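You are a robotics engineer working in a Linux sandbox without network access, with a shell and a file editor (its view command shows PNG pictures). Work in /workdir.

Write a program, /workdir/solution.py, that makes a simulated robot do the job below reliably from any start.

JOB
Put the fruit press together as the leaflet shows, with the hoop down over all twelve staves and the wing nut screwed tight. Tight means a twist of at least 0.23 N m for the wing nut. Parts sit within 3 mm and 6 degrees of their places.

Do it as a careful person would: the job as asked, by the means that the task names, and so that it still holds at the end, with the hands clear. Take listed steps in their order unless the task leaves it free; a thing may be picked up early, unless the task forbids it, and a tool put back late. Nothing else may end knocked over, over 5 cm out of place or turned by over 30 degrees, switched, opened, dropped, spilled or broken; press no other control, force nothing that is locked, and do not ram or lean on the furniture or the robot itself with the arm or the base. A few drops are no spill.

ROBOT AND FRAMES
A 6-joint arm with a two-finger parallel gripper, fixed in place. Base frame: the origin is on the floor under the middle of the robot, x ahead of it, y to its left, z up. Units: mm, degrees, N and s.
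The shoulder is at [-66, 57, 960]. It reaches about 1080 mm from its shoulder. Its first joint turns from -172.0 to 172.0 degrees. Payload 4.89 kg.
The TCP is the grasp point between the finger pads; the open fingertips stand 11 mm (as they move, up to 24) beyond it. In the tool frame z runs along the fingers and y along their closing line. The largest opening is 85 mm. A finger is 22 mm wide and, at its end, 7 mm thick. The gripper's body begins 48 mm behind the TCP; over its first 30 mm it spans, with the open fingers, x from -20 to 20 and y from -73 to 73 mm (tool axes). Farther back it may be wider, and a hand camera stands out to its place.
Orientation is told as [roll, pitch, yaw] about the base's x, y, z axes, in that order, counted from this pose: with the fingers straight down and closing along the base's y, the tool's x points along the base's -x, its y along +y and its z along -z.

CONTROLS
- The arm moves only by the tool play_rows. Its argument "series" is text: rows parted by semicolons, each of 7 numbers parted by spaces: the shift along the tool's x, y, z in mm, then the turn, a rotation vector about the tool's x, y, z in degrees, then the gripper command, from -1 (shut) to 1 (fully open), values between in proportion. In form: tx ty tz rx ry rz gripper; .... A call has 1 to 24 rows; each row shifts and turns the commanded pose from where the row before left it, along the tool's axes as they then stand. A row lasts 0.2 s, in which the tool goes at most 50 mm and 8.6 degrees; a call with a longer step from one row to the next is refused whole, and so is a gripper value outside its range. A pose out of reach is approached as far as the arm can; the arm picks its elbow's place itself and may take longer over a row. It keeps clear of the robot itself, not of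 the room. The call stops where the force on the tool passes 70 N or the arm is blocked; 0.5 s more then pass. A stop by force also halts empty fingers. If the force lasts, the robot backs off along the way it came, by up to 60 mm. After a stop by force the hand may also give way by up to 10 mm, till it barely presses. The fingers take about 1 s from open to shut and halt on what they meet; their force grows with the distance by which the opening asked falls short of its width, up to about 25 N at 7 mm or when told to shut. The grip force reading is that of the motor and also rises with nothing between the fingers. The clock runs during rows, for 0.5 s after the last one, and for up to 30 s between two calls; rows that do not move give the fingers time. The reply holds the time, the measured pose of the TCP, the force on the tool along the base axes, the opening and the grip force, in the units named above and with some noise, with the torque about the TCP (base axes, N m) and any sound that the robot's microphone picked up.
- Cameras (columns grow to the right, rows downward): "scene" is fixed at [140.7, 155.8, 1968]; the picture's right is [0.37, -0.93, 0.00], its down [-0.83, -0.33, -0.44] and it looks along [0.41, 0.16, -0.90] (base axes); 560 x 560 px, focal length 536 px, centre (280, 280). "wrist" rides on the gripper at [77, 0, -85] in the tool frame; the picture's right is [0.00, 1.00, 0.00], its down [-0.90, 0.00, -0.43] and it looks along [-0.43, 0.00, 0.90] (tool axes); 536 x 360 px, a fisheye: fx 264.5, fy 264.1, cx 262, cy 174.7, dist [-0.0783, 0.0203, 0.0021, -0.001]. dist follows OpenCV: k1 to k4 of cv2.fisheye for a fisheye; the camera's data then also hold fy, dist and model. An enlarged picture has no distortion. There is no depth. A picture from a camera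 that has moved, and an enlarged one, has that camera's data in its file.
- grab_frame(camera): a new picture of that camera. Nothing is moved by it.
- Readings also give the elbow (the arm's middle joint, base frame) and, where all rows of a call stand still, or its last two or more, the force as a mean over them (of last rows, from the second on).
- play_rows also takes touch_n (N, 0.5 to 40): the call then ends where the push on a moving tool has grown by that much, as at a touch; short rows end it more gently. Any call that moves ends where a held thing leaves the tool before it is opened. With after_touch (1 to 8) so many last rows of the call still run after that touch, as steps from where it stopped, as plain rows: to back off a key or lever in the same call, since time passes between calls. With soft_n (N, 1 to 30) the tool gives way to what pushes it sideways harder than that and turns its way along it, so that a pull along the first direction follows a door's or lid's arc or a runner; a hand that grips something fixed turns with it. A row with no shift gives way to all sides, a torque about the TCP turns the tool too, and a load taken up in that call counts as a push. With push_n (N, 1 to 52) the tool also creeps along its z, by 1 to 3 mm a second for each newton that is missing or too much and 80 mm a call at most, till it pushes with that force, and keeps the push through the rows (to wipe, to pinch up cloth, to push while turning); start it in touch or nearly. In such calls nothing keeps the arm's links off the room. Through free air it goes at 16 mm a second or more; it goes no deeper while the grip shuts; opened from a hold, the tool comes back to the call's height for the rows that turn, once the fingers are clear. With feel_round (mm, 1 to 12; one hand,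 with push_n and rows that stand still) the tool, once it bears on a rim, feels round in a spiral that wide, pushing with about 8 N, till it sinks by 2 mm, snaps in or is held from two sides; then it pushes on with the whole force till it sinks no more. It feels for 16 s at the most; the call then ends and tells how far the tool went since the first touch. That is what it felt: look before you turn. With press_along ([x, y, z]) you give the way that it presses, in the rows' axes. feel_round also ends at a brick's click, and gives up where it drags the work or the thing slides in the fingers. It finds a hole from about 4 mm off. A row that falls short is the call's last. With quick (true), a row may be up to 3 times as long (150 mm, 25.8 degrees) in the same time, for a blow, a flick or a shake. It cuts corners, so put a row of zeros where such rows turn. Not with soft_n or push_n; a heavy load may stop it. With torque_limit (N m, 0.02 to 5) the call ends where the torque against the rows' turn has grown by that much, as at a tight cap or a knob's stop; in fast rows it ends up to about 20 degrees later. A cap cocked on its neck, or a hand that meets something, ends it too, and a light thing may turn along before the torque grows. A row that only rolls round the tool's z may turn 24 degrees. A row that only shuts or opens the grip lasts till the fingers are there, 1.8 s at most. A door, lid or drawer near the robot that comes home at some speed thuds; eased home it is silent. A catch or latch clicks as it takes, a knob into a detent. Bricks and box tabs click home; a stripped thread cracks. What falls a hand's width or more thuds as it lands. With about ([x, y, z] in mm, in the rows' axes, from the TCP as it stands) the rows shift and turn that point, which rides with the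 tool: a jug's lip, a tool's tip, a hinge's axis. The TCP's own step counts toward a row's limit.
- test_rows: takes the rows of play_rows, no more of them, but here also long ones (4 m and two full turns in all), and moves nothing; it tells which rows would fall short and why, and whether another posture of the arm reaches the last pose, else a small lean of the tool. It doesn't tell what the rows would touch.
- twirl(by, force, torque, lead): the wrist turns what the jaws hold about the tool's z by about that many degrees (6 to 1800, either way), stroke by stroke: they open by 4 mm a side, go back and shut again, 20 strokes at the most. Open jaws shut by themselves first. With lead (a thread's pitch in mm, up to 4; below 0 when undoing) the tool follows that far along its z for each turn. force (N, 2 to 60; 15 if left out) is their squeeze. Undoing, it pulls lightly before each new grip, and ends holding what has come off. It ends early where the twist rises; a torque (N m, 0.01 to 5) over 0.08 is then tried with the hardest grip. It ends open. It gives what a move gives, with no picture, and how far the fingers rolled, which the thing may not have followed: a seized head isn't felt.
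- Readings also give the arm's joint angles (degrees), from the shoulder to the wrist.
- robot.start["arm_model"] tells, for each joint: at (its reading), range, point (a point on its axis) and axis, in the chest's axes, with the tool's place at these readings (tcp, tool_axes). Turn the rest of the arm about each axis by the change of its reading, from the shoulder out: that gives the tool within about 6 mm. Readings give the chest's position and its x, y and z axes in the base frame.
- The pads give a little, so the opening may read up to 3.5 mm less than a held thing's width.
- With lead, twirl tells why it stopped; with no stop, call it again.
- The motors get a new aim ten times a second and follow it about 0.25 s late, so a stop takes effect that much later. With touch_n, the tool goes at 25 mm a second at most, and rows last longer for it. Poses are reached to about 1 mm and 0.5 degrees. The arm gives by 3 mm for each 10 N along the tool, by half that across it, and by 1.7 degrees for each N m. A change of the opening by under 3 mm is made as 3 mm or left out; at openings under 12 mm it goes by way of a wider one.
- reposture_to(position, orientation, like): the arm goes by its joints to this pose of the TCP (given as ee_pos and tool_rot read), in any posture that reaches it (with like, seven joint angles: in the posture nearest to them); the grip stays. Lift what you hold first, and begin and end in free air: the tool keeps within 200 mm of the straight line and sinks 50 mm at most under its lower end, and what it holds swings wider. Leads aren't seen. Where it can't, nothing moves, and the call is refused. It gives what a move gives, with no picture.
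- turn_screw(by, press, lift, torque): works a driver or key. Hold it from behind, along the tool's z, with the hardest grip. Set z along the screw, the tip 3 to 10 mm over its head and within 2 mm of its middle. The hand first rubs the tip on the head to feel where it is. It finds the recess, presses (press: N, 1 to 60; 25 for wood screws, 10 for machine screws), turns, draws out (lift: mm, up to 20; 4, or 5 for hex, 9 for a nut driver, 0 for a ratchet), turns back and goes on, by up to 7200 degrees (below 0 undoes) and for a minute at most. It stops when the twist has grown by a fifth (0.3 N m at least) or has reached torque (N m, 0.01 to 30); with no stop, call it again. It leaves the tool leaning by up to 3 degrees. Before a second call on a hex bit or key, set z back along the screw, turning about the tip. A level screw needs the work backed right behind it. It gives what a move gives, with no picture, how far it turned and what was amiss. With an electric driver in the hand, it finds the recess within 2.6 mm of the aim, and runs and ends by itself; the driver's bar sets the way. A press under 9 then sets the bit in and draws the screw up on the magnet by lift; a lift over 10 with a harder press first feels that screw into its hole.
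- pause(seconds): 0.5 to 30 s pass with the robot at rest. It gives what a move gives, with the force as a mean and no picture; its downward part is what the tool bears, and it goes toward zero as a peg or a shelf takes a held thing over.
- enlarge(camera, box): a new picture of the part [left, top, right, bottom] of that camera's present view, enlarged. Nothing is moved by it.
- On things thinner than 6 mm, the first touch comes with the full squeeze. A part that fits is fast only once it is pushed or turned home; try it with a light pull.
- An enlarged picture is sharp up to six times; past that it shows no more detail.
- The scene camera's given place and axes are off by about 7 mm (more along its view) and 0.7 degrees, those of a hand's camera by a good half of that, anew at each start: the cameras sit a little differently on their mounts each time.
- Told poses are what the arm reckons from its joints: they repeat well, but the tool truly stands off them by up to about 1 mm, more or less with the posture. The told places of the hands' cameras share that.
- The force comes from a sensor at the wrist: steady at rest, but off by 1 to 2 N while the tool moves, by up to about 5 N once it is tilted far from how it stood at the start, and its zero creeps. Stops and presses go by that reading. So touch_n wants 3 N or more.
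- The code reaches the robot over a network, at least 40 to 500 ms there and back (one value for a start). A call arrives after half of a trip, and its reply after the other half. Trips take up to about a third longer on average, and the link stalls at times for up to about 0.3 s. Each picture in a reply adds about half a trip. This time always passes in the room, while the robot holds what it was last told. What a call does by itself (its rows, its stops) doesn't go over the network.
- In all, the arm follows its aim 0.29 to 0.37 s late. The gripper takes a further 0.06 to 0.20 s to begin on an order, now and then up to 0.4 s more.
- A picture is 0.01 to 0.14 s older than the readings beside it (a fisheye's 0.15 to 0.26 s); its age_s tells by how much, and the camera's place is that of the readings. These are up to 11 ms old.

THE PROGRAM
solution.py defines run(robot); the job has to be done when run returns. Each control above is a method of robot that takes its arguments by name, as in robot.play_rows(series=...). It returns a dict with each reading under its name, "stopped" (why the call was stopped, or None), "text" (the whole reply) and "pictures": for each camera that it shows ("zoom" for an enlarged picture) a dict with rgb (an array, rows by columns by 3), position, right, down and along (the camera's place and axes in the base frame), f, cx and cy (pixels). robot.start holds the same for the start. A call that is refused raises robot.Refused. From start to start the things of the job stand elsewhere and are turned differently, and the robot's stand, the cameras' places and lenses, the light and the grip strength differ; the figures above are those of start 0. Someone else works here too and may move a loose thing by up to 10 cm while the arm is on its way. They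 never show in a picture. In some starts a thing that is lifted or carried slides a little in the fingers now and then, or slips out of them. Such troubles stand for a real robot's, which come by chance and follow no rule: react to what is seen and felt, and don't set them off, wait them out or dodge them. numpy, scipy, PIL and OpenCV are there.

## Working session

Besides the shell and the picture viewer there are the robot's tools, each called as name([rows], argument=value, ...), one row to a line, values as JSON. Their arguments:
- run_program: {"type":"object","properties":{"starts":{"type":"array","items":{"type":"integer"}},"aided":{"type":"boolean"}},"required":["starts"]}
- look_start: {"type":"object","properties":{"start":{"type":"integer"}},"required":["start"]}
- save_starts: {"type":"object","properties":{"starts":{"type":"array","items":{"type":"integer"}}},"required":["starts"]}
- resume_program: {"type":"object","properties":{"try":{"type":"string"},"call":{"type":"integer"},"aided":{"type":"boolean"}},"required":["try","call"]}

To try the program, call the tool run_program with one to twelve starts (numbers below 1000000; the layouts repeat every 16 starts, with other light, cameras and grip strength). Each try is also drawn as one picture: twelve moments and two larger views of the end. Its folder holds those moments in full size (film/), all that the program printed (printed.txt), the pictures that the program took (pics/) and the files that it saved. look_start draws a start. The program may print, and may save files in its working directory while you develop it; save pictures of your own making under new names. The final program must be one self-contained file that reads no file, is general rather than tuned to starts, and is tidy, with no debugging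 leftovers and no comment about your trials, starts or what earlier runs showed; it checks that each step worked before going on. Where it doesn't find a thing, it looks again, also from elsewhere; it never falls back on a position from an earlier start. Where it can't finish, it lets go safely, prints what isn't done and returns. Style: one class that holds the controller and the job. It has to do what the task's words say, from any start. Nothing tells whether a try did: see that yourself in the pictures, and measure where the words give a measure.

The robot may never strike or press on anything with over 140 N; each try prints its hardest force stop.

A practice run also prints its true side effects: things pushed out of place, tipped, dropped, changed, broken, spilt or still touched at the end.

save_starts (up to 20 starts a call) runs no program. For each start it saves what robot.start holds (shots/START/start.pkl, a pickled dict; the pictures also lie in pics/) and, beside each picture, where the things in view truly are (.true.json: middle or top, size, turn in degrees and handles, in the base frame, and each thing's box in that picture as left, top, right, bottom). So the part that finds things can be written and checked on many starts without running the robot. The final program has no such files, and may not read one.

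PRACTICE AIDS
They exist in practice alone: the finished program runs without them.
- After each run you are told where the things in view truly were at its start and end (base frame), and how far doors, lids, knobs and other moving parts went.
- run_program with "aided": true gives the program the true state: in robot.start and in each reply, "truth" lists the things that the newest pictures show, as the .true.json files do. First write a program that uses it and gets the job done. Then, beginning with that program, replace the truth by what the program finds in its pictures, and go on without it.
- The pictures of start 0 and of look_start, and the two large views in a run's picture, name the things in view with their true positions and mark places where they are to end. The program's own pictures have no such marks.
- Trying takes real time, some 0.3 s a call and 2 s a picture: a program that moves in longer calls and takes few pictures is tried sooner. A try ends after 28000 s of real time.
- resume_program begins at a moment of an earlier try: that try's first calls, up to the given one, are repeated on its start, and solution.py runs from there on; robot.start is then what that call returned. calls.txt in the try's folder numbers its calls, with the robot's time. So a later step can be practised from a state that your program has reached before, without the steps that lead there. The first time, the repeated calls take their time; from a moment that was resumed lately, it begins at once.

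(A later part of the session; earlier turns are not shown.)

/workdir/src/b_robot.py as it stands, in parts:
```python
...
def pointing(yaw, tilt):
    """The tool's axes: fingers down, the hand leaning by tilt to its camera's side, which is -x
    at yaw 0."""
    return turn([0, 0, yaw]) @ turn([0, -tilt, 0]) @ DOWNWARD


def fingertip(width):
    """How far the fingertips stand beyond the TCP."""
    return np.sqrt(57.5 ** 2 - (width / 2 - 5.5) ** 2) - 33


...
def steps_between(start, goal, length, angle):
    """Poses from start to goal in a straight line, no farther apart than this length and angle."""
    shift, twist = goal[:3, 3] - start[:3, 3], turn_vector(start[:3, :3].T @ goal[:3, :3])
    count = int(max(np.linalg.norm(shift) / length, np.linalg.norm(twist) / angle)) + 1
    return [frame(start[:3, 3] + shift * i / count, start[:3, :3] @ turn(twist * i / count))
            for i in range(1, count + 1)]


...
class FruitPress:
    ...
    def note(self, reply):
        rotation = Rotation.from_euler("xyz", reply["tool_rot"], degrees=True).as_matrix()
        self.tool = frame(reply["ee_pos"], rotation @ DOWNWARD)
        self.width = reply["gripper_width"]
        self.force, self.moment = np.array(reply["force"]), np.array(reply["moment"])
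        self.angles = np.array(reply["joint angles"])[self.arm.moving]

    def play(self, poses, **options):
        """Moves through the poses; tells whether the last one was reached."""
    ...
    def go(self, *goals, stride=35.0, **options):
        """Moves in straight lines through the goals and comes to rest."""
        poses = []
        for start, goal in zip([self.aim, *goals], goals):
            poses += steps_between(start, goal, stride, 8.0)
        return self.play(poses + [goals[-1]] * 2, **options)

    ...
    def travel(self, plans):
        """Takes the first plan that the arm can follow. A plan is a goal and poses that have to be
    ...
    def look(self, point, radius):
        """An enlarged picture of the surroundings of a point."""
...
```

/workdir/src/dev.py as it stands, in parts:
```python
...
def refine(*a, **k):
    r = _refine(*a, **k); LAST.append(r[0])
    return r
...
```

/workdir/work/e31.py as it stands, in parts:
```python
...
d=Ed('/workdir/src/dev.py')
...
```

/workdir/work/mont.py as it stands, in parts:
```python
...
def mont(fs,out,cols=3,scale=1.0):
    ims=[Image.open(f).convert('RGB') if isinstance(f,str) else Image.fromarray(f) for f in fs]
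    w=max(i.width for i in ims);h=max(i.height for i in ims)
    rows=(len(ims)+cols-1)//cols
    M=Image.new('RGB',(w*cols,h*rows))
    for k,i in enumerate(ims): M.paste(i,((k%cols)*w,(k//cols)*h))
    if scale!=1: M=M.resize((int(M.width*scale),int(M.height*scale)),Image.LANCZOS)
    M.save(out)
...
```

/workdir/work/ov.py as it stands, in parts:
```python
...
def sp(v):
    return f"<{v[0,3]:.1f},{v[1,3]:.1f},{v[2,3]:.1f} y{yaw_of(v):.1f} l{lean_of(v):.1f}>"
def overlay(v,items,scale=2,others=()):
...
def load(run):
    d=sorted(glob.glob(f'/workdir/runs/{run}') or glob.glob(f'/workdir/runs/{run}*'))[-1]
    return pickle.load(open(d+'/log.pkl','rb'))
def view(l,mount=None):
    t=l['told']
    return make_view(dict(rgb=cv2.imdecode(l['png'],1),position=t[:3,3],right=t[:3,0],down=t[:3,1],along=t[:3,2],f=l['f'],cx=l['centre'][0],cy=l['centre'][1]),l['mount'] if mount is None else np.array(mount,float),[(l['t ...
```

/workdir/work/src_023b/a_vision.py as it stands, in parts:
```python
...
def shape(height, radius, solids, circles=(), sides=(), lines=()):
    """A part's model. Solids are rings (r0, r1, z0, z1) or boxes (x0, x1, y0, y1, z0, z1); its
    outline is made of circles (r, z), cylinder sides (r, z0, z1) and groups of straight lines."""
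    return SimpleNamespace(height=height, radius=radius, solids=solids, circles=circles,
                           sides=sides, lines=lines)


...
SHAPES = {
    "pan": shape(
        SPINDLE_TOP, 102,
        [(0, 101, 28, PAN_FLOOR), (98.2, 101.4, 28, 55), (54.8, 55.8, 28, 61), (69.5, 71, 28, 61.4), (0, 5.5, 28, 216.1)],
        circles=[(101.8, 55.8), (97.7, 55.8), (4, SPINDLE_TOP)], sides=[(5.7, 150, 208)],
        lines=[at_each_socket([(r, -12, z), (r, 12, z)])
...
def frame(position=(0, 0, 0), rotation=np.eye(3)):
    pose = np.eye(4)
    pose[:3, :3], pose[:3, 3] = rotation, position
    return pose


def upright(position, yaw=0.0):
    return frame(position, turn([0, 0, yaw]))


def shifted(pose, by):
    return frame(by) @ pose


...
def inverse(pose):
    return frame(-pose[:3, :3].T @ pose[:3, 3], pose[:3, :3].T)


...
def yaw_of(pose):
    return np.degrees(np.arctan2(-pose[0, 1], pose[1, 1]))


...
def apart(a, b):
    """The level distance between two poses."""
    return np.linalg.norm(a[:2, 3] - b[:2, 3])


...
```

```bash
cd /workdir && cat src/dev.py work/inject.py work/build.py work/rec.sh work/ed.py
```

```text
# ======================================================================= DEV ONLY
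import pickle, time, traceback
np.set_printoptions(suppress=True, precision=1, linewidth=200)


def short(v):
    if isinstance(v, np.ndarray) and v.shape == (4, 4):
        lean = lean_of(v)
        return f"<{v[0,3]:.1f},{v[1,3]:.1f},{v[2,3]:.1f} y{yaw_of(v):.1f} l{min(lean,180-lean):.1f}>"
    if isinstance(v, SimpleNamespace):
        if hasattr(v, 'rgb'): return f"view{getattr(v,'n','')}"
        if hasattr(v, 'name'): return v.name
        if hasattr(v, 'kind'): return f"{v.kind}{short(v.pose)}" + (f"s{v.score:.2f}" if hasattr(v, 'score') else '')
        return 'ns'
    if isinstance(v, (float, np.floating)): return f"{v:.2f}"
    if isinstance(v, (list, tuple)):
        return '[' + ','.join(short(x) for x in v[:6]) + (',..' if len(v) > 6 else '') + ']'
    return str(v)[:60]


class Spy:
    def __init__(s, robot): s.r = robot; s.start = robot.start; s.Refused = robot.Refused; s.n = 0; s.last = robot.start; s.t = 0
    def __getattr__(s, name):
        def call(**kw):
            s.n += 1
            r = getattr(s.r, name)(**kw); s.last = r; s.t = r.get('time', s.t)
            if any(w in r['text'] for w in ('sound', 'hear', 'thud', 'click', 'crack', 'left the')): print('      TEXT', [l for l in r['text'].split('\n') if any(w in l for w in ('sound', 'hear', 'thud', 'click', 'crack', 'left the'))])
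            if name == 'test_rows' and 'would fall short' in r: print('      SHORT', r['text'][:110])
            if name == 'play_rows' and any(w in r['text'] for w in ('out of reach', 'leant')): print('      REACH', [l[:150] for l in r['text'].split('\n') if 'reach' in l or 'leant' in l])
            if (r.get('stopped') and 'as much as was asked' not in r['stopped']) or name in ('twirl',):
                print(f"      #{s.n} {name} stopped={str(r.get('stopped')).replace('the force on the tool changed by as much as was asked','TOUCH').split('; the commanded pose now')[0]}", {k: v for k, v in r.items() if not k.startswith('stopped') and k not in ('stopped','text','time','ee_pos','tool_rot','force','moment','gripper_width','gripper_force','joint angles','elbow','pictures','chest position','chest axes','truth',"joints allow a turn about the tool's z of")})
            return r
        return call


class Dev(FruitPress):
    def __init__(s, robot):
        s.depth = 0; s.log = []; s.t0 = time.time()
        super().__init__(Spy(robot))
    def play(s, poses, **o):
        ok = super().play(poses, **o)
        e = inverse(s.tool) @ poses[-1]
        if VERBOSE or not ok or 'torque_limit' in o or (len(s.seated) == 20 and not s.held):
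            print('  ' * s.depth + f"#{s.robot.n} t{s.robot.t:.0f} play{o if o else ''} n{len(poses)} ok={ok} {short(s.tool)} err{s.tool[:3,3]-poses[-1][:3,3]}{turn_vector(e[:3,:3])} F{s.force} M[{s.moment[0]:.2f} {s.moment[1]:.2f} {s.moment[2]:.2f}] w{s.width}")
        return ok
    def travel(s, plans):
        r = super().travel(plans)
        if r != 0: print('  ' * s.depth + f'#{s.robot.n} travel = {r}')
        s.j1 = min(getattr(s, 'j1', 99), s.angles[0])
        return r
    def rate(s, part, grips):
        t = time.time(); r = super().rate(part, grips)
        if r:
            g = r[0][1]
            print('  ' * s.depth + f'#{s.robot.n} rate {short(part)} n{len(r)} cost {r[0][0]:.0f} w{g.width} o{g.opening} {short(part.pose @ g.pose)} room {s.room(part.pose @ g.pose, g.opening, *s.obstacles(part)):.1f} {time.time()-t:.1f}s')
        else: print('  ' * s.depth + f'#{s.robot.n} rate {short(part)} NONE')
        return r
    def remeasure(s, part, view):
        before = part.pose; r = super().remeasure(part, view)
        if not r or part.stray or not hasattr(view, 'spot'): print('  ' * s.depth + f"remeasure {part.kind} {short(before)} -> {short(part.pose)} = {r} near {support([view], part.kind, part.pose, s.bodies(part)):.2f} view{view.n}")
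        return r
    def admit(s, parts, least):
        n = len(s.loose); super().admit(parts, least)
        print('  ' * s.depth + '  admit', ' '.join(short(p) for p in s.loose[n:]), '| of', [round(p.score, 2) for p in sorted(parts, key=lambda p: -p.score)[:6]] if n else '')
    def forget(s, *parts):
        if parts and not s.held: print('  ' * s.depth + '  forget', ' '.join(short(p) for p in parts))
        super().forget(*parts)
    def look(s, point, radius):
        v = super().look(point, radius); v.n = len(s.log)
        ok, jpg = cv2.imencode('.jpg', v.rgb, [cv2.IMWRITE_JPEG_QUALITY, 97, cv2.IMWRITE_JPEG_SAMPLING_FACTOR, cv2.IMWRITE_JPEG_SAMPLING_FACTOR_444])
        s.log.append(dict(png=jpg, told=v.told, f=v.f, centre=v.centre, tool=s.tool, width=s.width, mount=s.mount.copy(), point=point, call=s.robot.n, pan=s.pan, held=s.held and (s.held.kind, s.held.pose), nseated=len(s.seated), loose=[(p.kind, p.pose) for p in s.loose]))
        return v
    def state(s):
        st = {k: v for k, v in s.__dict__.items() if k not in ('robot', 'log', 'lens', 'depth', 't0', 'steps')}
        st['seated'] = [0] * len(s.seated)
        for k in ('loose', 'vacant', 'ghosts'): st[k] = [SimpleNamespace(**{**vars(p), 'views': []}) for p in st[k]]
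        return st


def traced_method(name):
    inner = getattr(FruitPress, name)
    def method(s, *a, **k):
        if name in CHECKPOINTS:
            pickle.dump(s.state(), open(f'state_{s.robot.n:04d}.pkl', 'wb'))
        if name in HEADS: print('  ' * s.depth + f"#{s.robot.n} t{s.robot.t:.0f} real{time.time()-s.t0:.0f} > {name}({','.join(short(x) for x in a)})")
        s.depth += 1; before = s.held and s.held.pose; n0 = len(LAST)
        try: r = inner(s, *a, **k)
        finally: s.depth -= 1
        print('  ' * s.depth + f"#{s.robot.n} {name}({','.join(short(x) for x in a[:3])}) = {short(r)}" + (f"  pan{short(s.pan)} mount{np.round(s.mount,2).tolist()}" if name == 'calibrate' else '') + (f"  pan{short(s.pan)} s{short(LAST[n0:])}" if name == 'track_pan' else '') + (f" s{short(LAST[n0:])} moved{short(inverse(before) @ s.held.pose)}{turn_vector((inverse(before) @ s.held.pose)[:3,:3])} w{s.width}" if name == 'measure_held' and s.held else '') + (f" gap{s.rise(a[0], s.tool @ s.held.pose):.1f}" if name == 'lower' and s.held else '') + (f" s{max(LAST[-{'nut':18,'stave':1}.get(a[0].kind,2):]):.2f} rel{short(inverse(s.pan @ a[0].seat) @ r.pose)}" if name == 'locate' and r is not None else '') + (f" Mz{s.moment[2]:.2f} {short(s.tool)}" if name in ('twist', 'spin') else '') + (f" w{s.width}" if name == 'grasp' else ''))
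        return r
    return method


LAST = [0]
_refine = refine
def refine(*a, **k):
    r = _refine(*a, **k); LAST.append(r[0])
    return r
VERBOSE = False
CHECKPOINTS = ('fit_in', 'place', 'tighten')
HEADS = ('fit_in', 'pick', 'place', 'tighten', 'hunt', 'set_down')
QUIET = ('note', 'play', 'go', 'set_jaws', 'within_reach', 'overhead', 'travel', 'look', 'vantages', 'route', 'view_of', 'bodies', 'press_bodies', 'refit', 'room', 'survey', 'seat_of', 'over_seat', 'gap', 'hiding_pan', 'awkwardness', 'measure_pan', 'obstacles', 'rate', 'remeasure', 'admit', 'forget', 'missing', 'refuted', 'search', 'take_stock', 'release', 'rise', 'roll', 'assemble', 'note_surroundings')
for _name, _f in list(vars(FruitPress).items()):
    if callable(_f) and not _name.startswith('_') and _name not in QUIET:
        setattr(Dev, _name, traced_method(_name))
RESUME = None
MAIN = lambda d: d.assemble()
#EXTRA#


def run(robot):
    if RESUME is not None:
        st = pickle.loads(RESUME)
        d = Dev.__new__(Dev); d.depth = 0; d.log = []; d.t0 = time.time(); d.__dict__.update(st)
        d.robot = Spy(robot); d.robot.n = RESUME_CALL
        d.lens = make_view(robot.grab_frame(camera='wrist')['pictures']['wrist']); d.robot.n += 1
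        d.steps = leaflet(); d.seated = d.steps[:len(d.seated)]
    else:
        d = Dev(robot)
    try:
        MAIN(d)
    except Exception:
        print(traceback.format_exc())
    finally:
        print('END real', time.time() - d.t0, 'sim', d.robot.t, 'calls', d.robot.n, 'pics', len(d.log), 'min j1', getattr(d, 'j1', None))
        pickle.dump(d.log, open('log.pkl', 'wb'))
# deliberate drops during the carry, to practise the recovery
def inject(d, chance, last):
    rng = np.random.default_rng(int(abs(d.tool[0,3]*100)) + SEED)
    bring = d.bring; done = set()
    def dropping(st):
        if st.name not in done and rng.random() < chance.get(st.kind, 0):
            done.add(st.name)
            bodies, seat = d.bodies()[len(d.seated) + 1:], st.seat[2, 3]
            yaws = yaw_of(st.seat) + np.array([0, 180]) if st.kind == 'stave' else np.arange(0, 360, 30)
            yaws = sorted(yaws, key=lambda yaw: d.awkwardness(d.over_seat(st, yaw, st.entry + 20), d.over_seat(st, yaw, seat), d.held.grip.opening, bodies, d.level))
            way = d.route(d.over_seat(st, yaws[0], SPINDLE_TOP + 25))
            if way:
                poses = []
                for a, b in zip([d.aim, *way], way): poses += steps_between(a, b, 40, 8)
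                k = int(rng.integers(0, len(poses)))
                first = max(k - 6, 0)
                if first: d.play(poses[:first])
                tail = poses[k + 1:k + 3] or [poses[k]] * 2
                opening = d.held.grip.opening
                text = series(d.aim, poses[first:k + 1], 0) + '; ' + series(poses[k], tail, opening)
                d.held = None; d.opening = opening
                r = d.robot.play_rows(series=text); d.note(r); d.aim = d.tool if r['stopped'] else tail[-1]
                print(f'#{d.robot.n} DROP', st.name, k, len(poses), short(d.tool), r.get('heard'))
                raise Slipped
        done.add(st.name)
        return bring(st)
    d.bring = dropping
    state = d.state
    d.state = lambda: {k: v for k, v in state().items() if not callable(v)}
    hunt = d.hunt
    def hunting(place):
        hunt(place)
        T = [t for t in d.robot.last.get('truth') or [] if t['tilt'] > 3 or 'stave' not in t['name'] or min(abs(t['centre'][2] - 962), abs(t['centre'][2] - 994)) > 2]
        print('   TRUTH', [(t['name'].split()[-1], t['centre'], t['tilt']) for t in T if t['tilt'] > 3 or ('stave' in t['name']) or d.steps[len(d.seated)].kind in t['name']])
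    d.hunt = hunting
    if d.pan is None:
        d.find_pan(); d.survey(dict.fromkeys(step.kind for step in d.steps)); d.note_surroundings()
    try:
        for st in d.steps[len(d.seated):last]: d.fit_in(st)
        print('ALL DONE')
    except Stuck as e: print('STUCK', e)
    d.withdraw()
"""build.py            -> final solution
   build.py dev [extra.py] [state.pkl] -> dev build"""
import sys,re
s=open('/workdir/src/a_vision.py').read()+open('/workdir/src/b_robot.py').read()
if len(sys.argv)>1:
    extra=''
    for a in sys.argv[2:]:
        if a.endswith('.py'): extra+=open(a).read()+'\n'
        elif a.endswith('.pkl'): extra+=f"RESUME = {open(a,'rb').read()!r}\nRESUME_CALL = {int(re.findall(r'state_(\d+)',a)[0])}\n"
        else: extra+=a+'\n'
    s+=open('/workdir/src/dev.py').read().replace('#EXTRA#',extra)
open('/workdir/solution.py','w').write(s)
compile(s,'solution.py','exec')
#!/bin/bash
# condensed recovery log
grep -E "DROP|admit s|admit  \| of \[0.[4-9]|TRUTH|forget|STUCK|ALL DONE|Trace|left the|set_down\(\) =|grasp.*False|grasp.*l[1-9][0-9]|rate .*l[1-9][0-9]|rate .*NONE|= False near|drag|shove|END" runs/$1/printed.txt | sed -E "s/\('stave', \[[0-9., -]*99[345].0\], 180\),? ?//g; s/\('stave', \[[0-9., -]*96[123].0\], 180\),? ?//g; s/^ +//; s/,\[ns.*//" | cut -c1-${2:-190} | awk '{k=$0; sub(/^#[0-9]+ /,"",k); if(k!=p) print; p=k}'
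class Ed:
    def __init__(s,p='/workdir/src/b_robot.py'): s.p=p; s.s=open(p).read()
    def sub(s,old,new,all=False):
        assert s.s.count(old)==1 or (all and s.s.count(old)>0),(s.s.count(old),old)
        s.s=s.s.replace(old,new)
    def between(s,a,b,new):
        i=s.s.index(a); j=s.s.index(b,i+1) if b else len(s.s)
        s.s=s.s[:i]+new+s.s[j:]
    def save(s): open(s.p,'w').write(s.s)
```

```bash
cd /workdir && cat work/ov.py work/sv.py; ls runs | tail -30; ls work; nproc; free -g | head -2
```

```text
import sys,pickle,time,glob; sys.path.insert(0,'/workdir/work')
from mont import mont
exec(open('/workdir/src/a_vision.py').read()+open('/workdir/src/b_robot.py').read())
np.set_printoptions(suppress=True,precision=1,linewidth=200)
def sp(v):
    return f"<{v[0,3]:.1f},{v[1,3]:.1f},{v[2,3]:.1f} y{yaw_of(v):.1f} l{lean_of(v):.1f}>"
def overlay(v,items,scale=2,others=()):
    im=cv2.resize(v.rgb,None,fx=scale,fy=scale,interpolation=cv2.INTER_CUBIC).copy()
    for kind,pose in items:
        pts,d,g=outline(v,kind,pose,others)
        if not len(pts): continue
        px=project(v,carry(pose,pts))
        for (x,y),gg in zip(px,g):
            cv2.circle(im,(int(round((x+.5)*scale-.5)),int(round((y+.5)*scale-.5))),1,[(0,255,0),(0,255,255),(255,0,255),(0,0,255)][gg%4],-1)
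    return im
def load(run):
    d=sorted(glob.glob(f'/workdir/runs/{run}') or glob.glob(f'/workdir/runs/{run}*'))[-1]
    return pickle.load(open(d+'/log.pkl','rb'))
def view(l,mount=None):
    t=l['told']
    return make_view(dict(rgb=cv2.imdecode(l['png'],1),position=t[:3,3],right=t[:3,0],down=t[:3,1],along=t[:3,2],f=l['f'],cx=l['centre'][0],cy=l['centre'][1]),l['mount'] if mount is None else np.array(mount,float),[(l['tool'],hand_solids(round(l['width'])))])
"""sv.py RUN COLS SCALE idx... : pictures of a run with what the program believed next"""
from ov import *
L=load(sys.argv[1]); S=leaflet(); ims=[]
for a in sys.argv[4:]:
    i=int(a.rstrip('r')); l=L[i]; v=view(l); n=L[min(i+1,len(L)-1)]; items=[]
    if not a.endswith('r'):
        items=list(n['loose'])
        if n['pan'] is not None: items+=[('pan',n['pan'])]
        if l['held'] and n['held']: items+=[(n['held'][0],l['tool']@n['held'][1])]
    im=overlay(v,items,float(sys.argv[3])); cv2.putText(im,f"{i} #{l['call']}",(5,18),0,.6,(0,0,255),2); ims.append(im)
mont(ims,'/workdir/work/v.png',int(sys.argv[2]))
018_start15
018_start5
018_start6
018_start9
019_start15
020_start101
020_start102
020_start105
020_start111
021_start102
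022_start101
022_start105
022_start111
022_start112
022_start113
022_start114
022_start115
022_start119
023_start10
023_start12
023_start13
023_start3
023_start4
023_start7
024_start201
024_start202
024_start204
024_start206
024_start211
024_start215
b_robot_v1.py
ba.py
base.py
build.py
drops.py
dv.py
dv2.py
dv3.py
e.py
e1.py
e2.py
e30.py
e31.py
e32.py
ed.py
fall.py
fit.py
hunt.pkl
inh.py
inh2.py
inh3.py
inj_a.py
inject.py
l0.png
l1.png
l2.png
l3.png
lf.py
lf2.py
loc.py
m0.png
m1.png
m1.py
m2.png
m2.py
m3.png
m3.py
mont.py
nutpose.pkl
off.py
ov.py
rec.sh
show.py
src_022
src_023b
sv.py
t1.py
t10.py
t11.py
t12.py
t13.py
t14.py
t15.py
t15b.py
t16.py
t17.py
t2.py
t3.py
t4.py
t5.py
t6.py
t7.py
t8.py
t9.py
t_grips.py
v.png
x1.py
x8.npy
x8.pkl
x_nut.py
x_nut2.py
x_nut3.py
x_surv.py
x_test.py
z.py
2
               total        used        free      shared  buff/cache   available
Mem:               3           0           3           0           0           3
```

```bash
cd /workdir/work && cat > t20.py <<'E'
from ov import *
L=load(sys.argv[1])
for i,l in enumerate(L[:20]): print(i,l['call'],l['point'],len(l['loose']))
st=[p for k,p in L[14]['loose'] if k=='stave']
print(np.array(sorted([[*p[:3,3],yaw_of(p)] for p in st])))
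ims=[view(L[i]).rgb for i in range(6,13)]
mont(ims,'v.png',4)
E
python t20.py 024_start201
```

```text
0 3 [500.1 250.  899.8] 0
1 6 [561.2 302.8 956.9] 0
2 9 [561.9 297.4 955.8] 0
3 12 [564.1 302.9 955.9] 0
4 15 [566.4 305.  959.7] 0
5 18 [560.3 305.8 957.8] 0
6 21 [ 537.5 -139.6  898.2] 0
7 24 [537.5  15.4 898.2] 0
8 27 [537.5 170.4 898.2] 0
9 30 [537.5 325.4 898.2] 0
10 33 [537.5 480.4 898.2] 0
11 36 [537.5 635.4 898.2] 0
12 39 [537.5 790.4 898.2] 0
13 42 [464.5  93.9 917.8] 20
14 45 [464.6  94.  917.6] 20
15 52 [ 557.5  299.5 1143.8] 19
16 53 [557.6 300.3 960.3] 19
17 60 [558.  300.5 998.3] 19
18 63 [425.7 -62.3 953. ] 19
19 66 [425.6 -62.4 953.1] 19
[[458.6 662.6 908.2  89.7]
 [458.9 606.  907.9  89.6]
 [459.4 548.3 908.1  88.9]
 [518.5 663.1 907.9  90.7]
 [518.9 606.2 907.6  89.4]
 [519.3 549.5 907.5  89.8]
 [578.4 663.3 907.8  90.3]
 [578.9 606.5 907.8  90.3]
 [579.5 549.8 907.7  90.7]
 [638.6 663.9 907.7  90.7]
 [639.  549.7 907.7  91. ]
 [639.1 606.9 907.7  90.6]]
```

View /workdir/work/v.png

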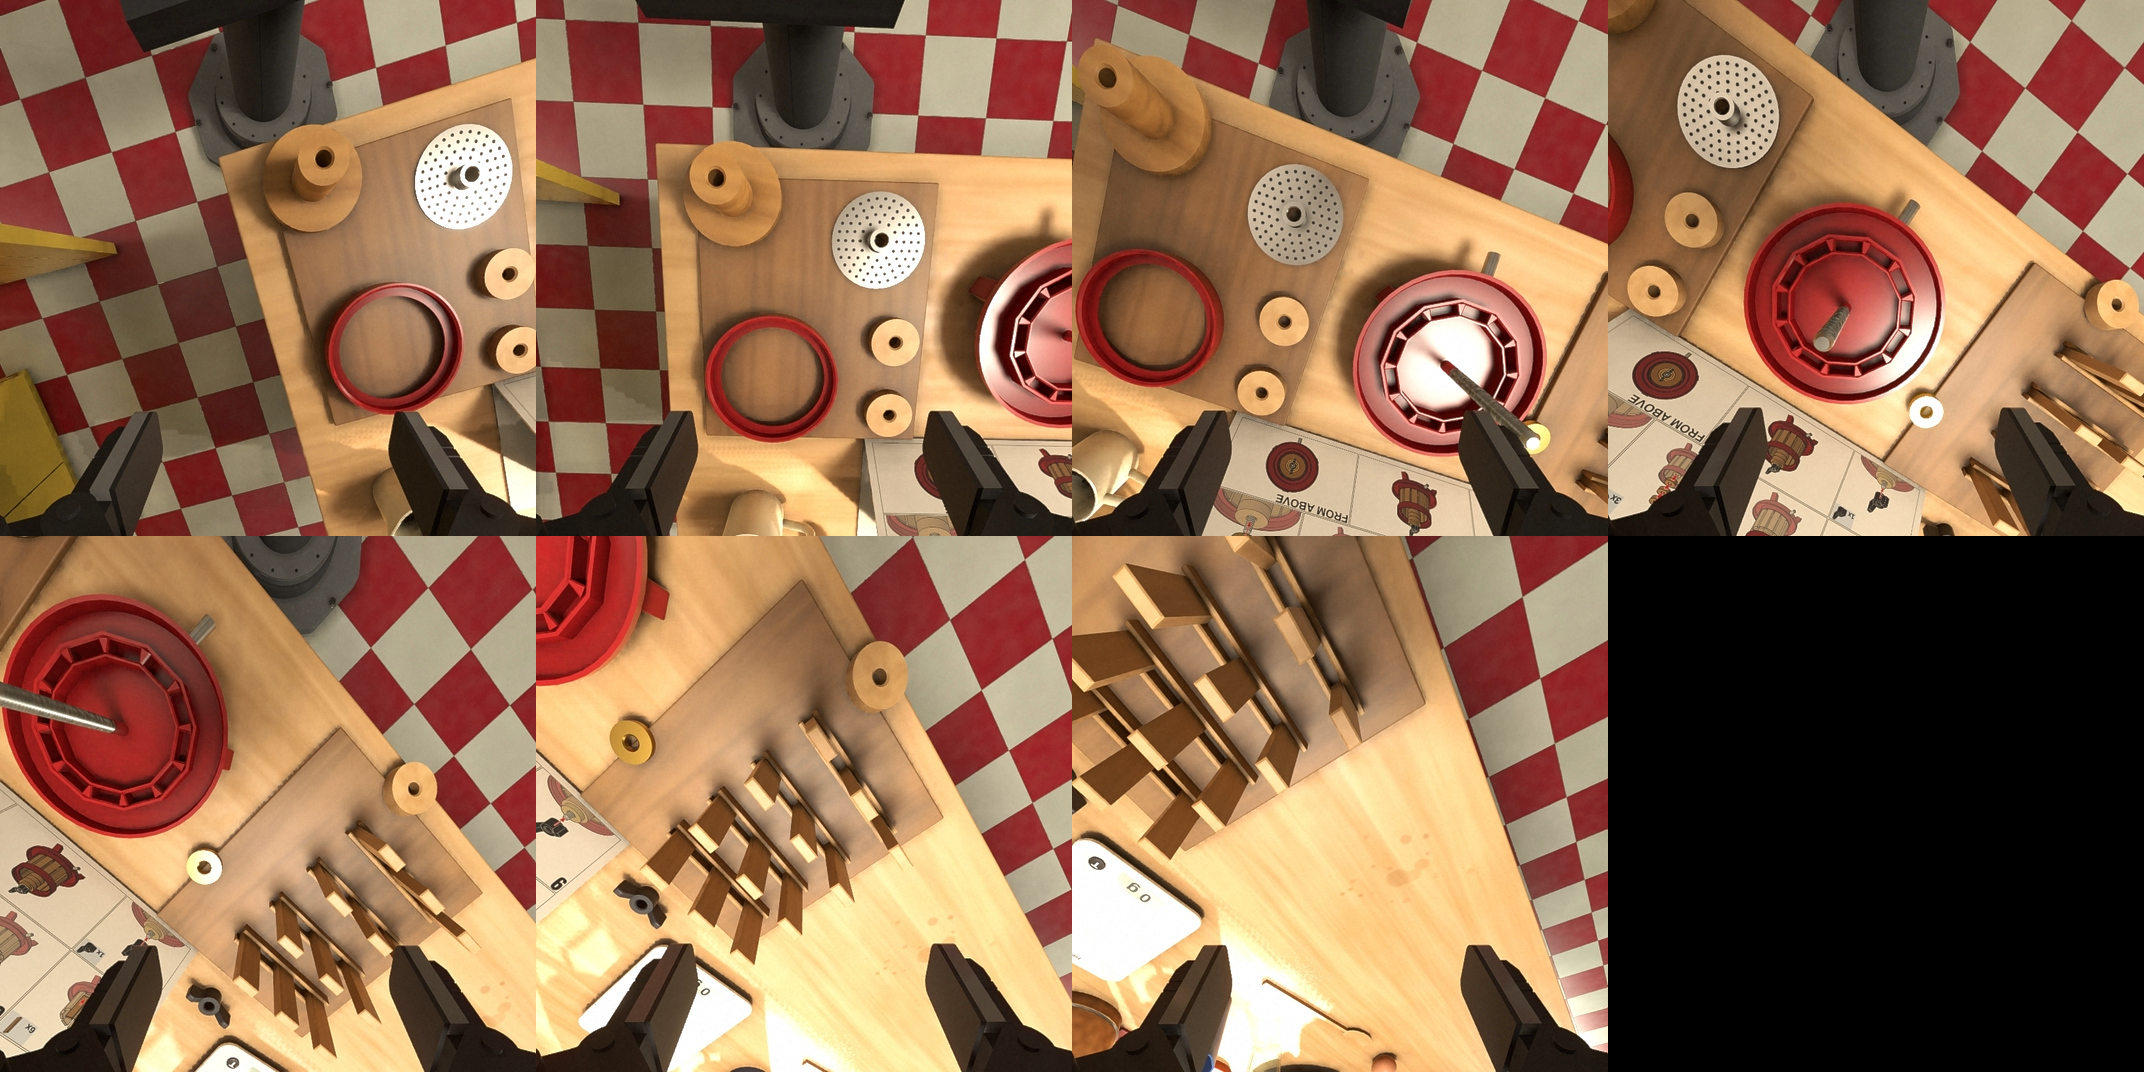

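```bash
cd /workdir/work && cat > t21.py <<'E'
from ov import *
def rectangle(x0,x1,y0,y1,z):
    c=[(x0,y0,z),(x1,y0,z),(x1,y1,z),(x0,y1,z)]
    return [[[a,b]] for a,b in zip(c,c[1:]+c[:1])]
RAILS=[(x + side - 2.6, x + side + 2.6, -74, 74, 0, 18) for x in (-90, -30, 30, 90) for side in (-8, 8)]
SHAPES['rack']=shape(18,200,[(-148.6,148.6,-158.6,98.6,-10,-0.2)]+RAILS,lines=rectangle(-149,149,-159,99,0)+[[[(x+s,-70,18.3),(x+s,70,18.3)] for x in (-90,-30,30,90) for s in (-10.8,-5.2,5.2,10.8)]])
SHAPES['board']=shape(18,200,[(-148.6,148.6,-128.6,128.6,-10,-0.2)],lines=rectangle(-149,149,-129,129,0))
SLOTS=[(x,y,0) for x in (-90,-30,30,90) for y in (-57,0,57)]
if __name__=='__main__':
  for run in sys.argv[1:]:
    L=load(run); V=[view(L[i]) for i in range(6,13)]; lvl=L[13]['pan'][2,3]
    loose=L[13]['loose']; st=[p for k,p in loose if k=='stave']
    oth=[(p,SHAPES[k].solids) for k,p in loose]+[(L[13]['pan'],SHAPES['pan'].solids)]
    a=min(st,key=lambda p:sum(apart(p,q) for q in st))
    t=time.time()
    op=[refine(V[3:],'rack',upright(np.r_[a[:2,3],lvl+10]-s),[1.5,1.5,0.3,0,0,0.7],(),tries=1) for s in SLOTS]
    op.sort(key=lambda o:-o[0]); rack=op[0][1]
    s,b=refine(V[:4],'board',rack@upright([0,-580,0]),[3,3,0.3,0,0,0.7])
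    rel=np.array([(inverse(rack)@p)[:2,3] for p in st]); 
    res=np.array([r-min(np.array(SLOTS)[:,:2],key=lambda s:np.linalg.norm(s-r)) for r in rel])
    print(run,len(st),sp(rack),np.round([o[0] for o in op[:3]],2).tolist(),'res',np.median(res,0),np.abs(res).max(),'board %.2f'%s,sp(inverse(rack)@b),'pan',(inverse(rack)@L[13]['pan'])[:2,3],'%.1fs'%(time.time()-t))
    mont([overlay(v,[('rack',rack),('board',b)],1.5) for v in (V[1],V[3],V[4],V[5])],'v.png',2)
E
python t21.py 022_start101 022_start105 022_start111 022_start112 022_start113 022_start114 022_start115 022_start119 024_start202 024_start204 024_start206 024_start211 024_start215 024_start201
```

```text
022_start101 12 <402.0,553.2,910.2 y0.5 l0.0> [0.51, 0.31, 0.29] res [ 0.5 -0.5] 1.1332069030930825 board 0.55 <-0.2,-580.1,-0.1 y-0.0 l0.0> pan [   1.1 -307.4] 2.6s
022_start105 12 <548.6,605.6,909.3 y0.7 l0.0> [0.45, 0.32, 0.3] res [-0.  0.] 0.6965050707866567 board 0.50 <-2.7,-580.1,0.3 y-0.2 l0.0> pan [   5.4 -306.1] 2.8s
022_start111 12 <447.5,502.3,909.8 y0.7 l0.0> [0.51, 0.32, 0.29] res [0.2 0. ] 0.5230032664276791 board 0.48 <-0.0,-579.8,0.5 y-0.0 l0.0> pan [  22.5 -286.8] 2.8s
022_start112 12 <604.7,554.6,908.6 y0.0 l0.0> [0.51, 0.31, 0.29] res [0.6 0.2] 0.8986539561132076 board 0.53 <0.2,-579.5,0.1 y-0.1 l0.0> pan [  15.6 -300.2] 2.8s
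022_start113 11 <604.6,556.0,908.2 y-0.1 l0.0> [0.42, 0.28, 0.27] res [ 0.2 -0.9] 1.1435510645758313 board 0.53 <-0.5,-579.9,0.4 y0.1 l0.0> pan [ -23.6 -318.1] 2.7s
022_start114 12 <504.3,655.8,909.2 y-0.1 l0.0> [0.45, 0.34, 0.31] res [ 0.4 -0.2] 0.6755863176013008 board 0.43 <1.4,-579.7,0.3 y0.1 l0.0> pan [  11.7 -305.2] 2.7s
022_start115 12 <455.0,656.0,909.1 y0.0 l0.0> [0.39, 0.3, 0.27] res [ 0.1 -1. ] 1.402983392318788 board 0.29 <-0.4,-576.4,1.7 y-0.0 l0.0> pan [  11. -306.] 2.7s
022_start119 12 <404.8,505.7,910.8 y-0.0 l0.0> [0.57, 0.33, 0.31] res [ 0.2 -0.4] 0.5936938640321614 board 0.63 <-0.1,-580.1,-0.2 y-0.0 l0.0> pan [  23.2 -323.7] 2.7s
024_start202 12 <453.0,555.9,909.3 y0.1 l0.0> [0.5, 0.32, 0.3] res [ 0.6 -0. ] 702.1509185525281 board 0.58 <-1.0,-578.9,0.1 y0.1 l0.0> pan [ -54.8 -311.8] 2.6s
024_start204 10 <552.4,556.0,910.4 y0.1 l0.0> [0.44, 0.29, 0.26] res [ 0.8 -0. ] 1.0004831939844507 board 0.42 <0.1,-579.3,-0.1 y-0.1 l0.0> pan [ -23.9 -298.3] 2.5s
024_start206 12 <492.6,495.9,910.3 y1.2 l0.0> [0.5, 0.31, 0.31] res [0.4 0. ] 0.6365750860521757 board 0.48 <-0.4,-580.1,0.7 y-0.1 l0.0> pan [   9.8 -310.4] 2.6s
024_start211 12 <455.7,654.9,910.3 y-0.1 l0.0> [0.5, 0.34, 0.27] res [ 0.4 -0.6] 1.0690560109351281 board 0.45 <0.5,-579.9,0.0 y0.1 l0.0> pan [  11.7 -305.3] 2.6s
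024_start215 12 <404.8,504.3,908.7 y0.0 l0.0> [0.49, 0.3, 0.27] res [ 0.2 -0.3] 0.7324709322477361 board 0.58 <-1.1,-579.9,0.3 y-0.1 l0.0> pan [  22.8 -323.6] 2.6s
024_start201 12 <548.3,605.9,909.2 y0.5 l0.0> [0.46, 0.3, 0.29] res [0.6 0.4] 0.8110421381536526 board 0.57 <-0.8,-579.0,-0.2 y-0.0 l0.0> pan [   6.6 -305.6] 2.5s
```

View /workdir/work/v.png

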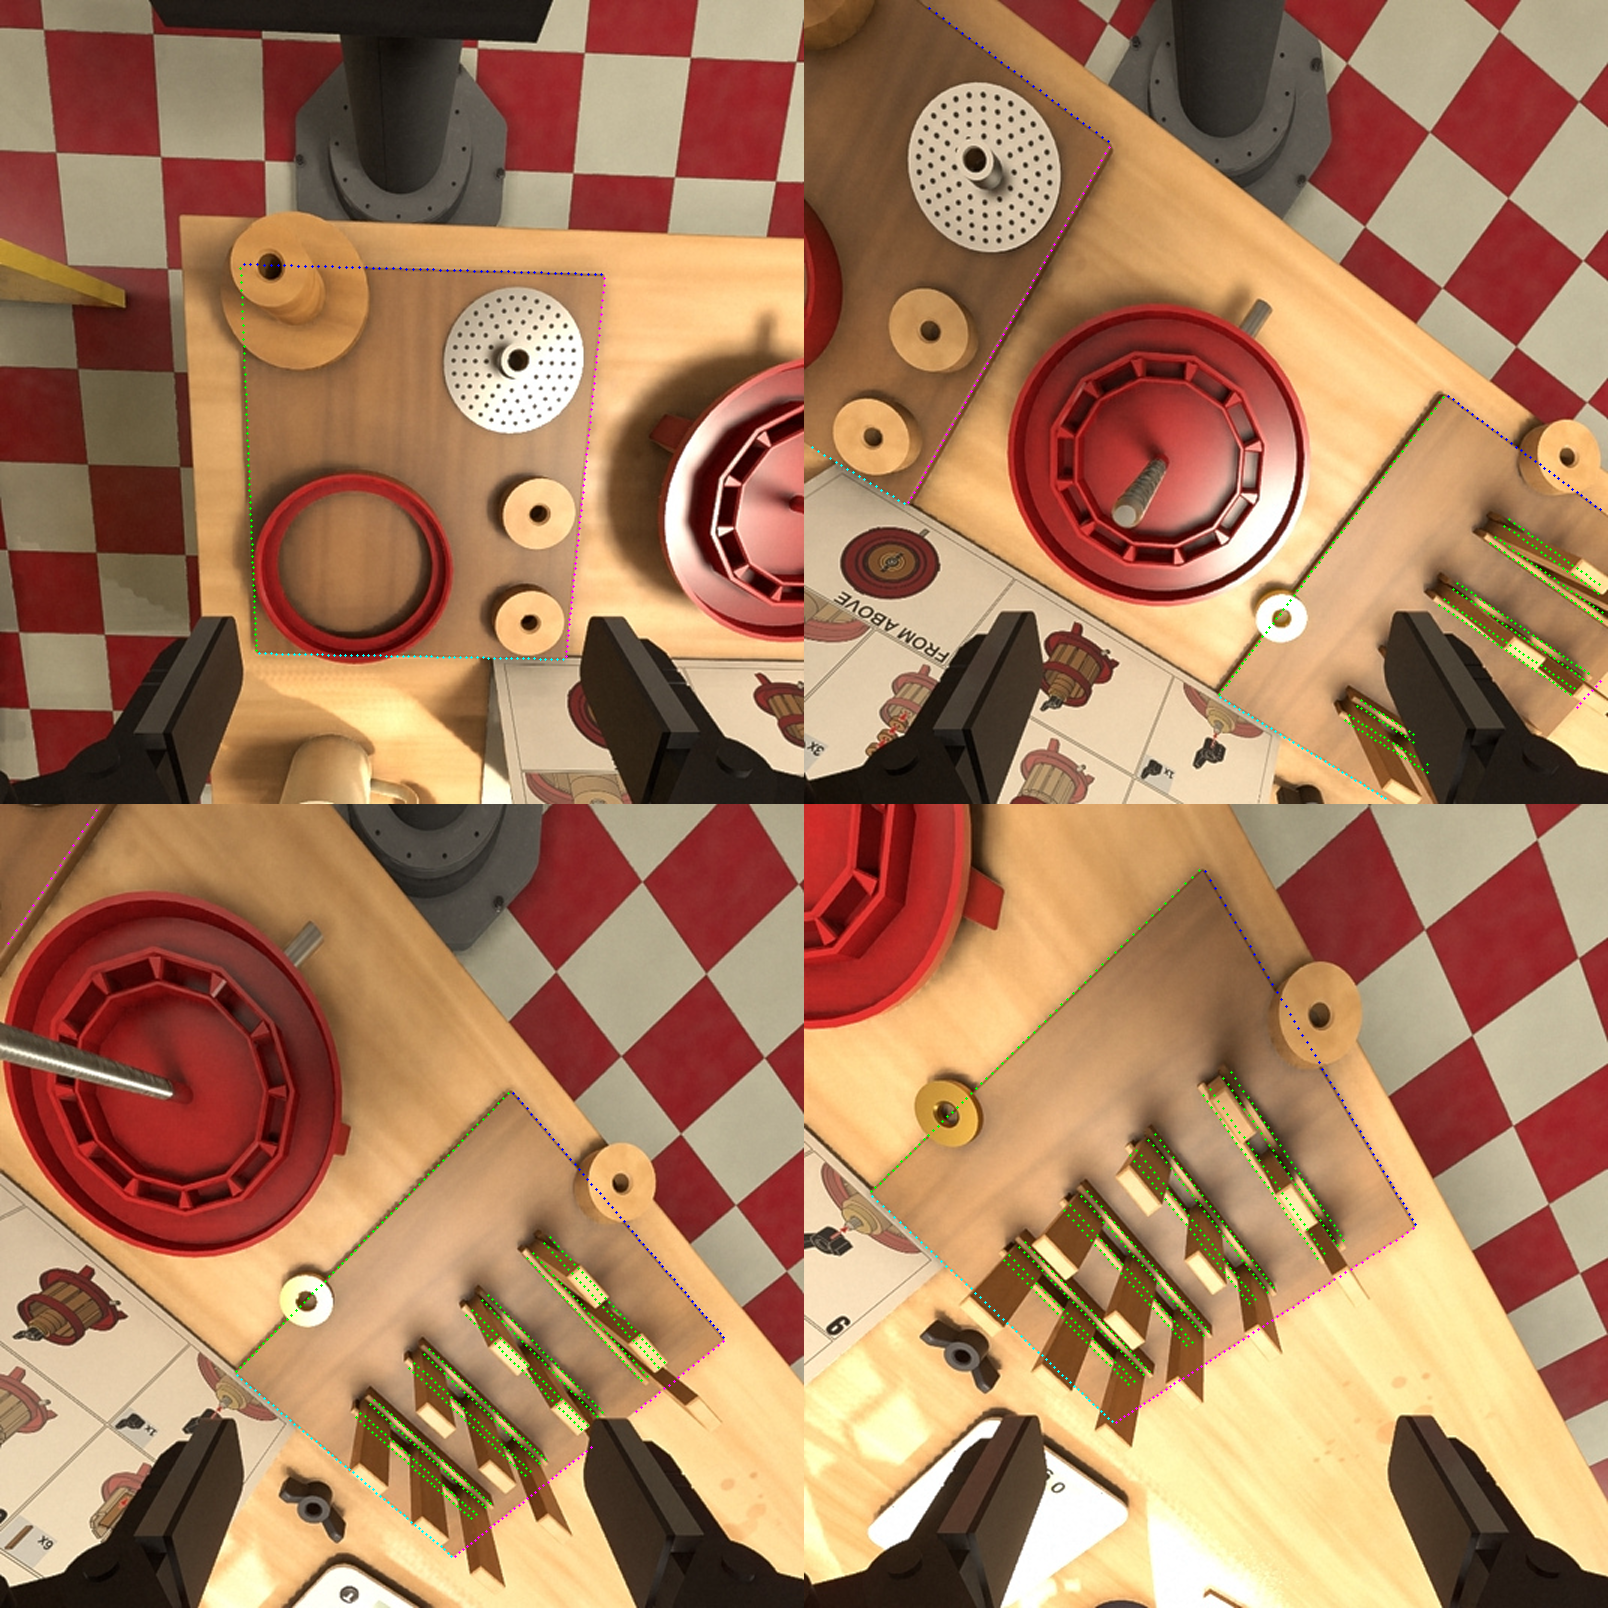

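```bash
cd /workdir && ls runs/024_start204/*.pkl | tr '\n' ' '; grep -nE "^ *#1[5-9][0-9] " runs/024_start204/printed.txt | cut -c1-170 | tail -25; grep -n "TRUTH" runs/024_start204/printed.txt | head -3 | cut -c1-400; sed -n 180,190p runs/024_start204/calls.txt | cut -c1-150
```

```text
runs/024_start204/log.pkl runs/024_start204/state_0039.pkl runs/024_start204/state_0050.pkl runs/024_start204/state_0061.pkl runs/024_start204/state_0071.pkl runs/024_start204/state_0082.pkl runs/024_start204/state_0092.pkl runs/024_start204/state_0103.pkl runs/024_start204/state_0113.pkl runs/024_start204/state_0130.pkl runs/024_start204/state_0140.pkl runs/024_start204/state_0151.pkl runs/024_start204/state_0161.pkl runs/024_start204/state_0216.pkl runs/024_start204/state_0233.pkl runs/024_start204/state_0243.pkl runs/024_start204/state_0255.pkl runs/024_start204/state_0265.pkl runs/024_start204/state_0283.pkl runs/024_start204/state_0293.pkl runs/024_start204/state_0324.pkl runs/024_start204/state_0335.pkl 103:  #151 locate(stave 3) = stave<581.2,224.2,941.7 y57.3 l0.7>s0.70 s0.70 rel<0.0,0.2,-0.0 y-0.0 l0.7>
104:#151 fit_in(stave 3) = <581.2,224.2,941.7 y57.3 l0.7>
105:#151 t309 real443 > fit_in(stave 4)
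106:  #151 t309 real443 > pick(stave 4)
107:    #154 review(stave<583.8,500.4,899.5 y91.0 l0.0>s0.59) = True
108:      #154 rate stave<583.8,500.4,899.5 y91.0 l0.0>s0.59 n2 cost 6 w10 o28 <583.9,495.0,1006.3 y91.0 l25.0> room 29.7 0.0s
110:      #161 grasp(stave<581.9,498.9,909.5 y91.0 l0.0>s0.59,ns) = True w9.9
111:    #161 take(stave<581.9,498.9,909.5 y91.0 l0.0>s0.59,[ns,ns]) = True
112:  #161 pick(stave 4) = None
113:  #161 t327 real458 > place(stave 4)
115:#164 DROP stave 4 13 14 <591.2,249.5,1247.1 y87.2 l24.5> thud
116:    #167 track_pan(view42) = True  pan<529.1,257.8,899.6 y177.3 l0.0> s[0.81]
117:    #170 track_pan(view43) = True  pan<529.5,257.7,899.9 y177.3 l0.0> s[0.75]
118:    #174 track_pan(view44) = True  pan<528.8,257.2,899.2 y177.3 l0.0> s[0.83]
119:  #174 locate(stave 4) = None
120:  #174 t348 real475 > hunt([ 591.2  249.5 1247.1])
121:    #186 track_pan(view47) = True  pan<529.4,258.0,899.5 y177.6 l0.0> s[0.75]
123:  #186 hunt([ 591.2  249.5 1247.1]) = None
125:  #186 t362 real491 > pick(stave 4)
126:      #186 rate stave<690.6,282.5,904.0 y-143.3 l89.5>s0.57 n40 cost 1196 w26 o40 <683.4,373.8,926.8 y-85.4 l14.5> room -44.7 0.7s
128:        #192 t383 play{'touch_n': 5} n5 ok=False <683.5,373.7,938.4 y-85.8 l14.9> err[-0.5 -0.3 11.9][-0.3  0.3  0.2] F[-0.7 -2.2 -0.2] M[0.26 -0.09 0.03] w39.5
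129:      #193 grasp(stave<690.6,282.6,903.8 y176.7 l89.6>s0.57,ns) = False w39.5
130:    #193 take(stave<690.6,282.6,903.8 y176.7 l89.6>s0.57,[ns,ns,ns,ns,ns,ns,..]) = False
131:      #193 rate stave<690.6,282.6,903.8 y176.7 l89.6>s0.57 n40 cost 1250 w26 o40 <683.7,378.7,926.8 y94.1 l29.6> room -46.4 0.7s
133:        #199 t401 play{'touch_n': 5} n5 ok=False <683.7,378.6,938.9 y94.0 l29.4> err[ 0.4  0.  11.9][ 0.3  0.2 -0.2] F[-0.7 -2.7 -0.9] M[0.24 -0.11 0.06] w39.5
124:   TRUTH [('stave', [688.0, 333.0, 905.0], 90)]
223:   TRUTH [('stave', [688.0, 333.0, 905.0], 90)]
180 354.6 s enlarge
181 354.8 s test_rows
182 357.5 s play_rows
183 357.6 s enlarge
184 357.7 s test_rows
185 362.2 s play_rows
186 362.3 s enlarge
187 367.9 s test_rows
188 373.6 s play_rows
189 377.0 s play_rows
190 377.1 s enlarge
```

```bash
cd /workdir && cat > work/x_drag.py <<'E'
def MAIN(d):
    d.held=None; d.opening=0; d.note(d.robot.pause(seconds=0.5)); d.aim=d.tool
    def truth():
        r=d.robot.grab_frame(camera='scene'); print('TRUTH',[(t['centre'],t['tilt'],t.get('turn')) for t in r['truth'] if 'stave' in t['name'] and t['tilt']>3])
    def at(x,y,z,yaw=0,tilt=20):
        R=pointing(yaw,tilt); return frame(np.array([x,y,z+11*np.sin(np.radians(tilt))])-fingertip(0)*R[:,2],R)
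    globals()['VERBOSE']=True
    print(d.travel([[at(684,334,990)]]))
    d.look(np.array([688,333,905.]),100); truth()
    d.go(at(684,334,915)); d.go(at(684,334,900),touch_n=4)
    down=d.aim[:3,:3].T@[0,0,-1]
    goal=shifted(d.aim,[-30,0,0])
    d.play([d.aim]*3+steps_between(d.aim,goal,5,8)+[goal],push_n=6,press_along=[round(float(v),4) for v in down])
    print(d.robot.last['text'])
    d.aim=d.tool
    d.go(shifted(d.aim,[0,0,60])); d.look(np.array([688,333,905.]),100); truth()
E
python work/build.py dev work/x_drag.py runs/024_start204/state_0161.pkl
```

```text
(no output)
```

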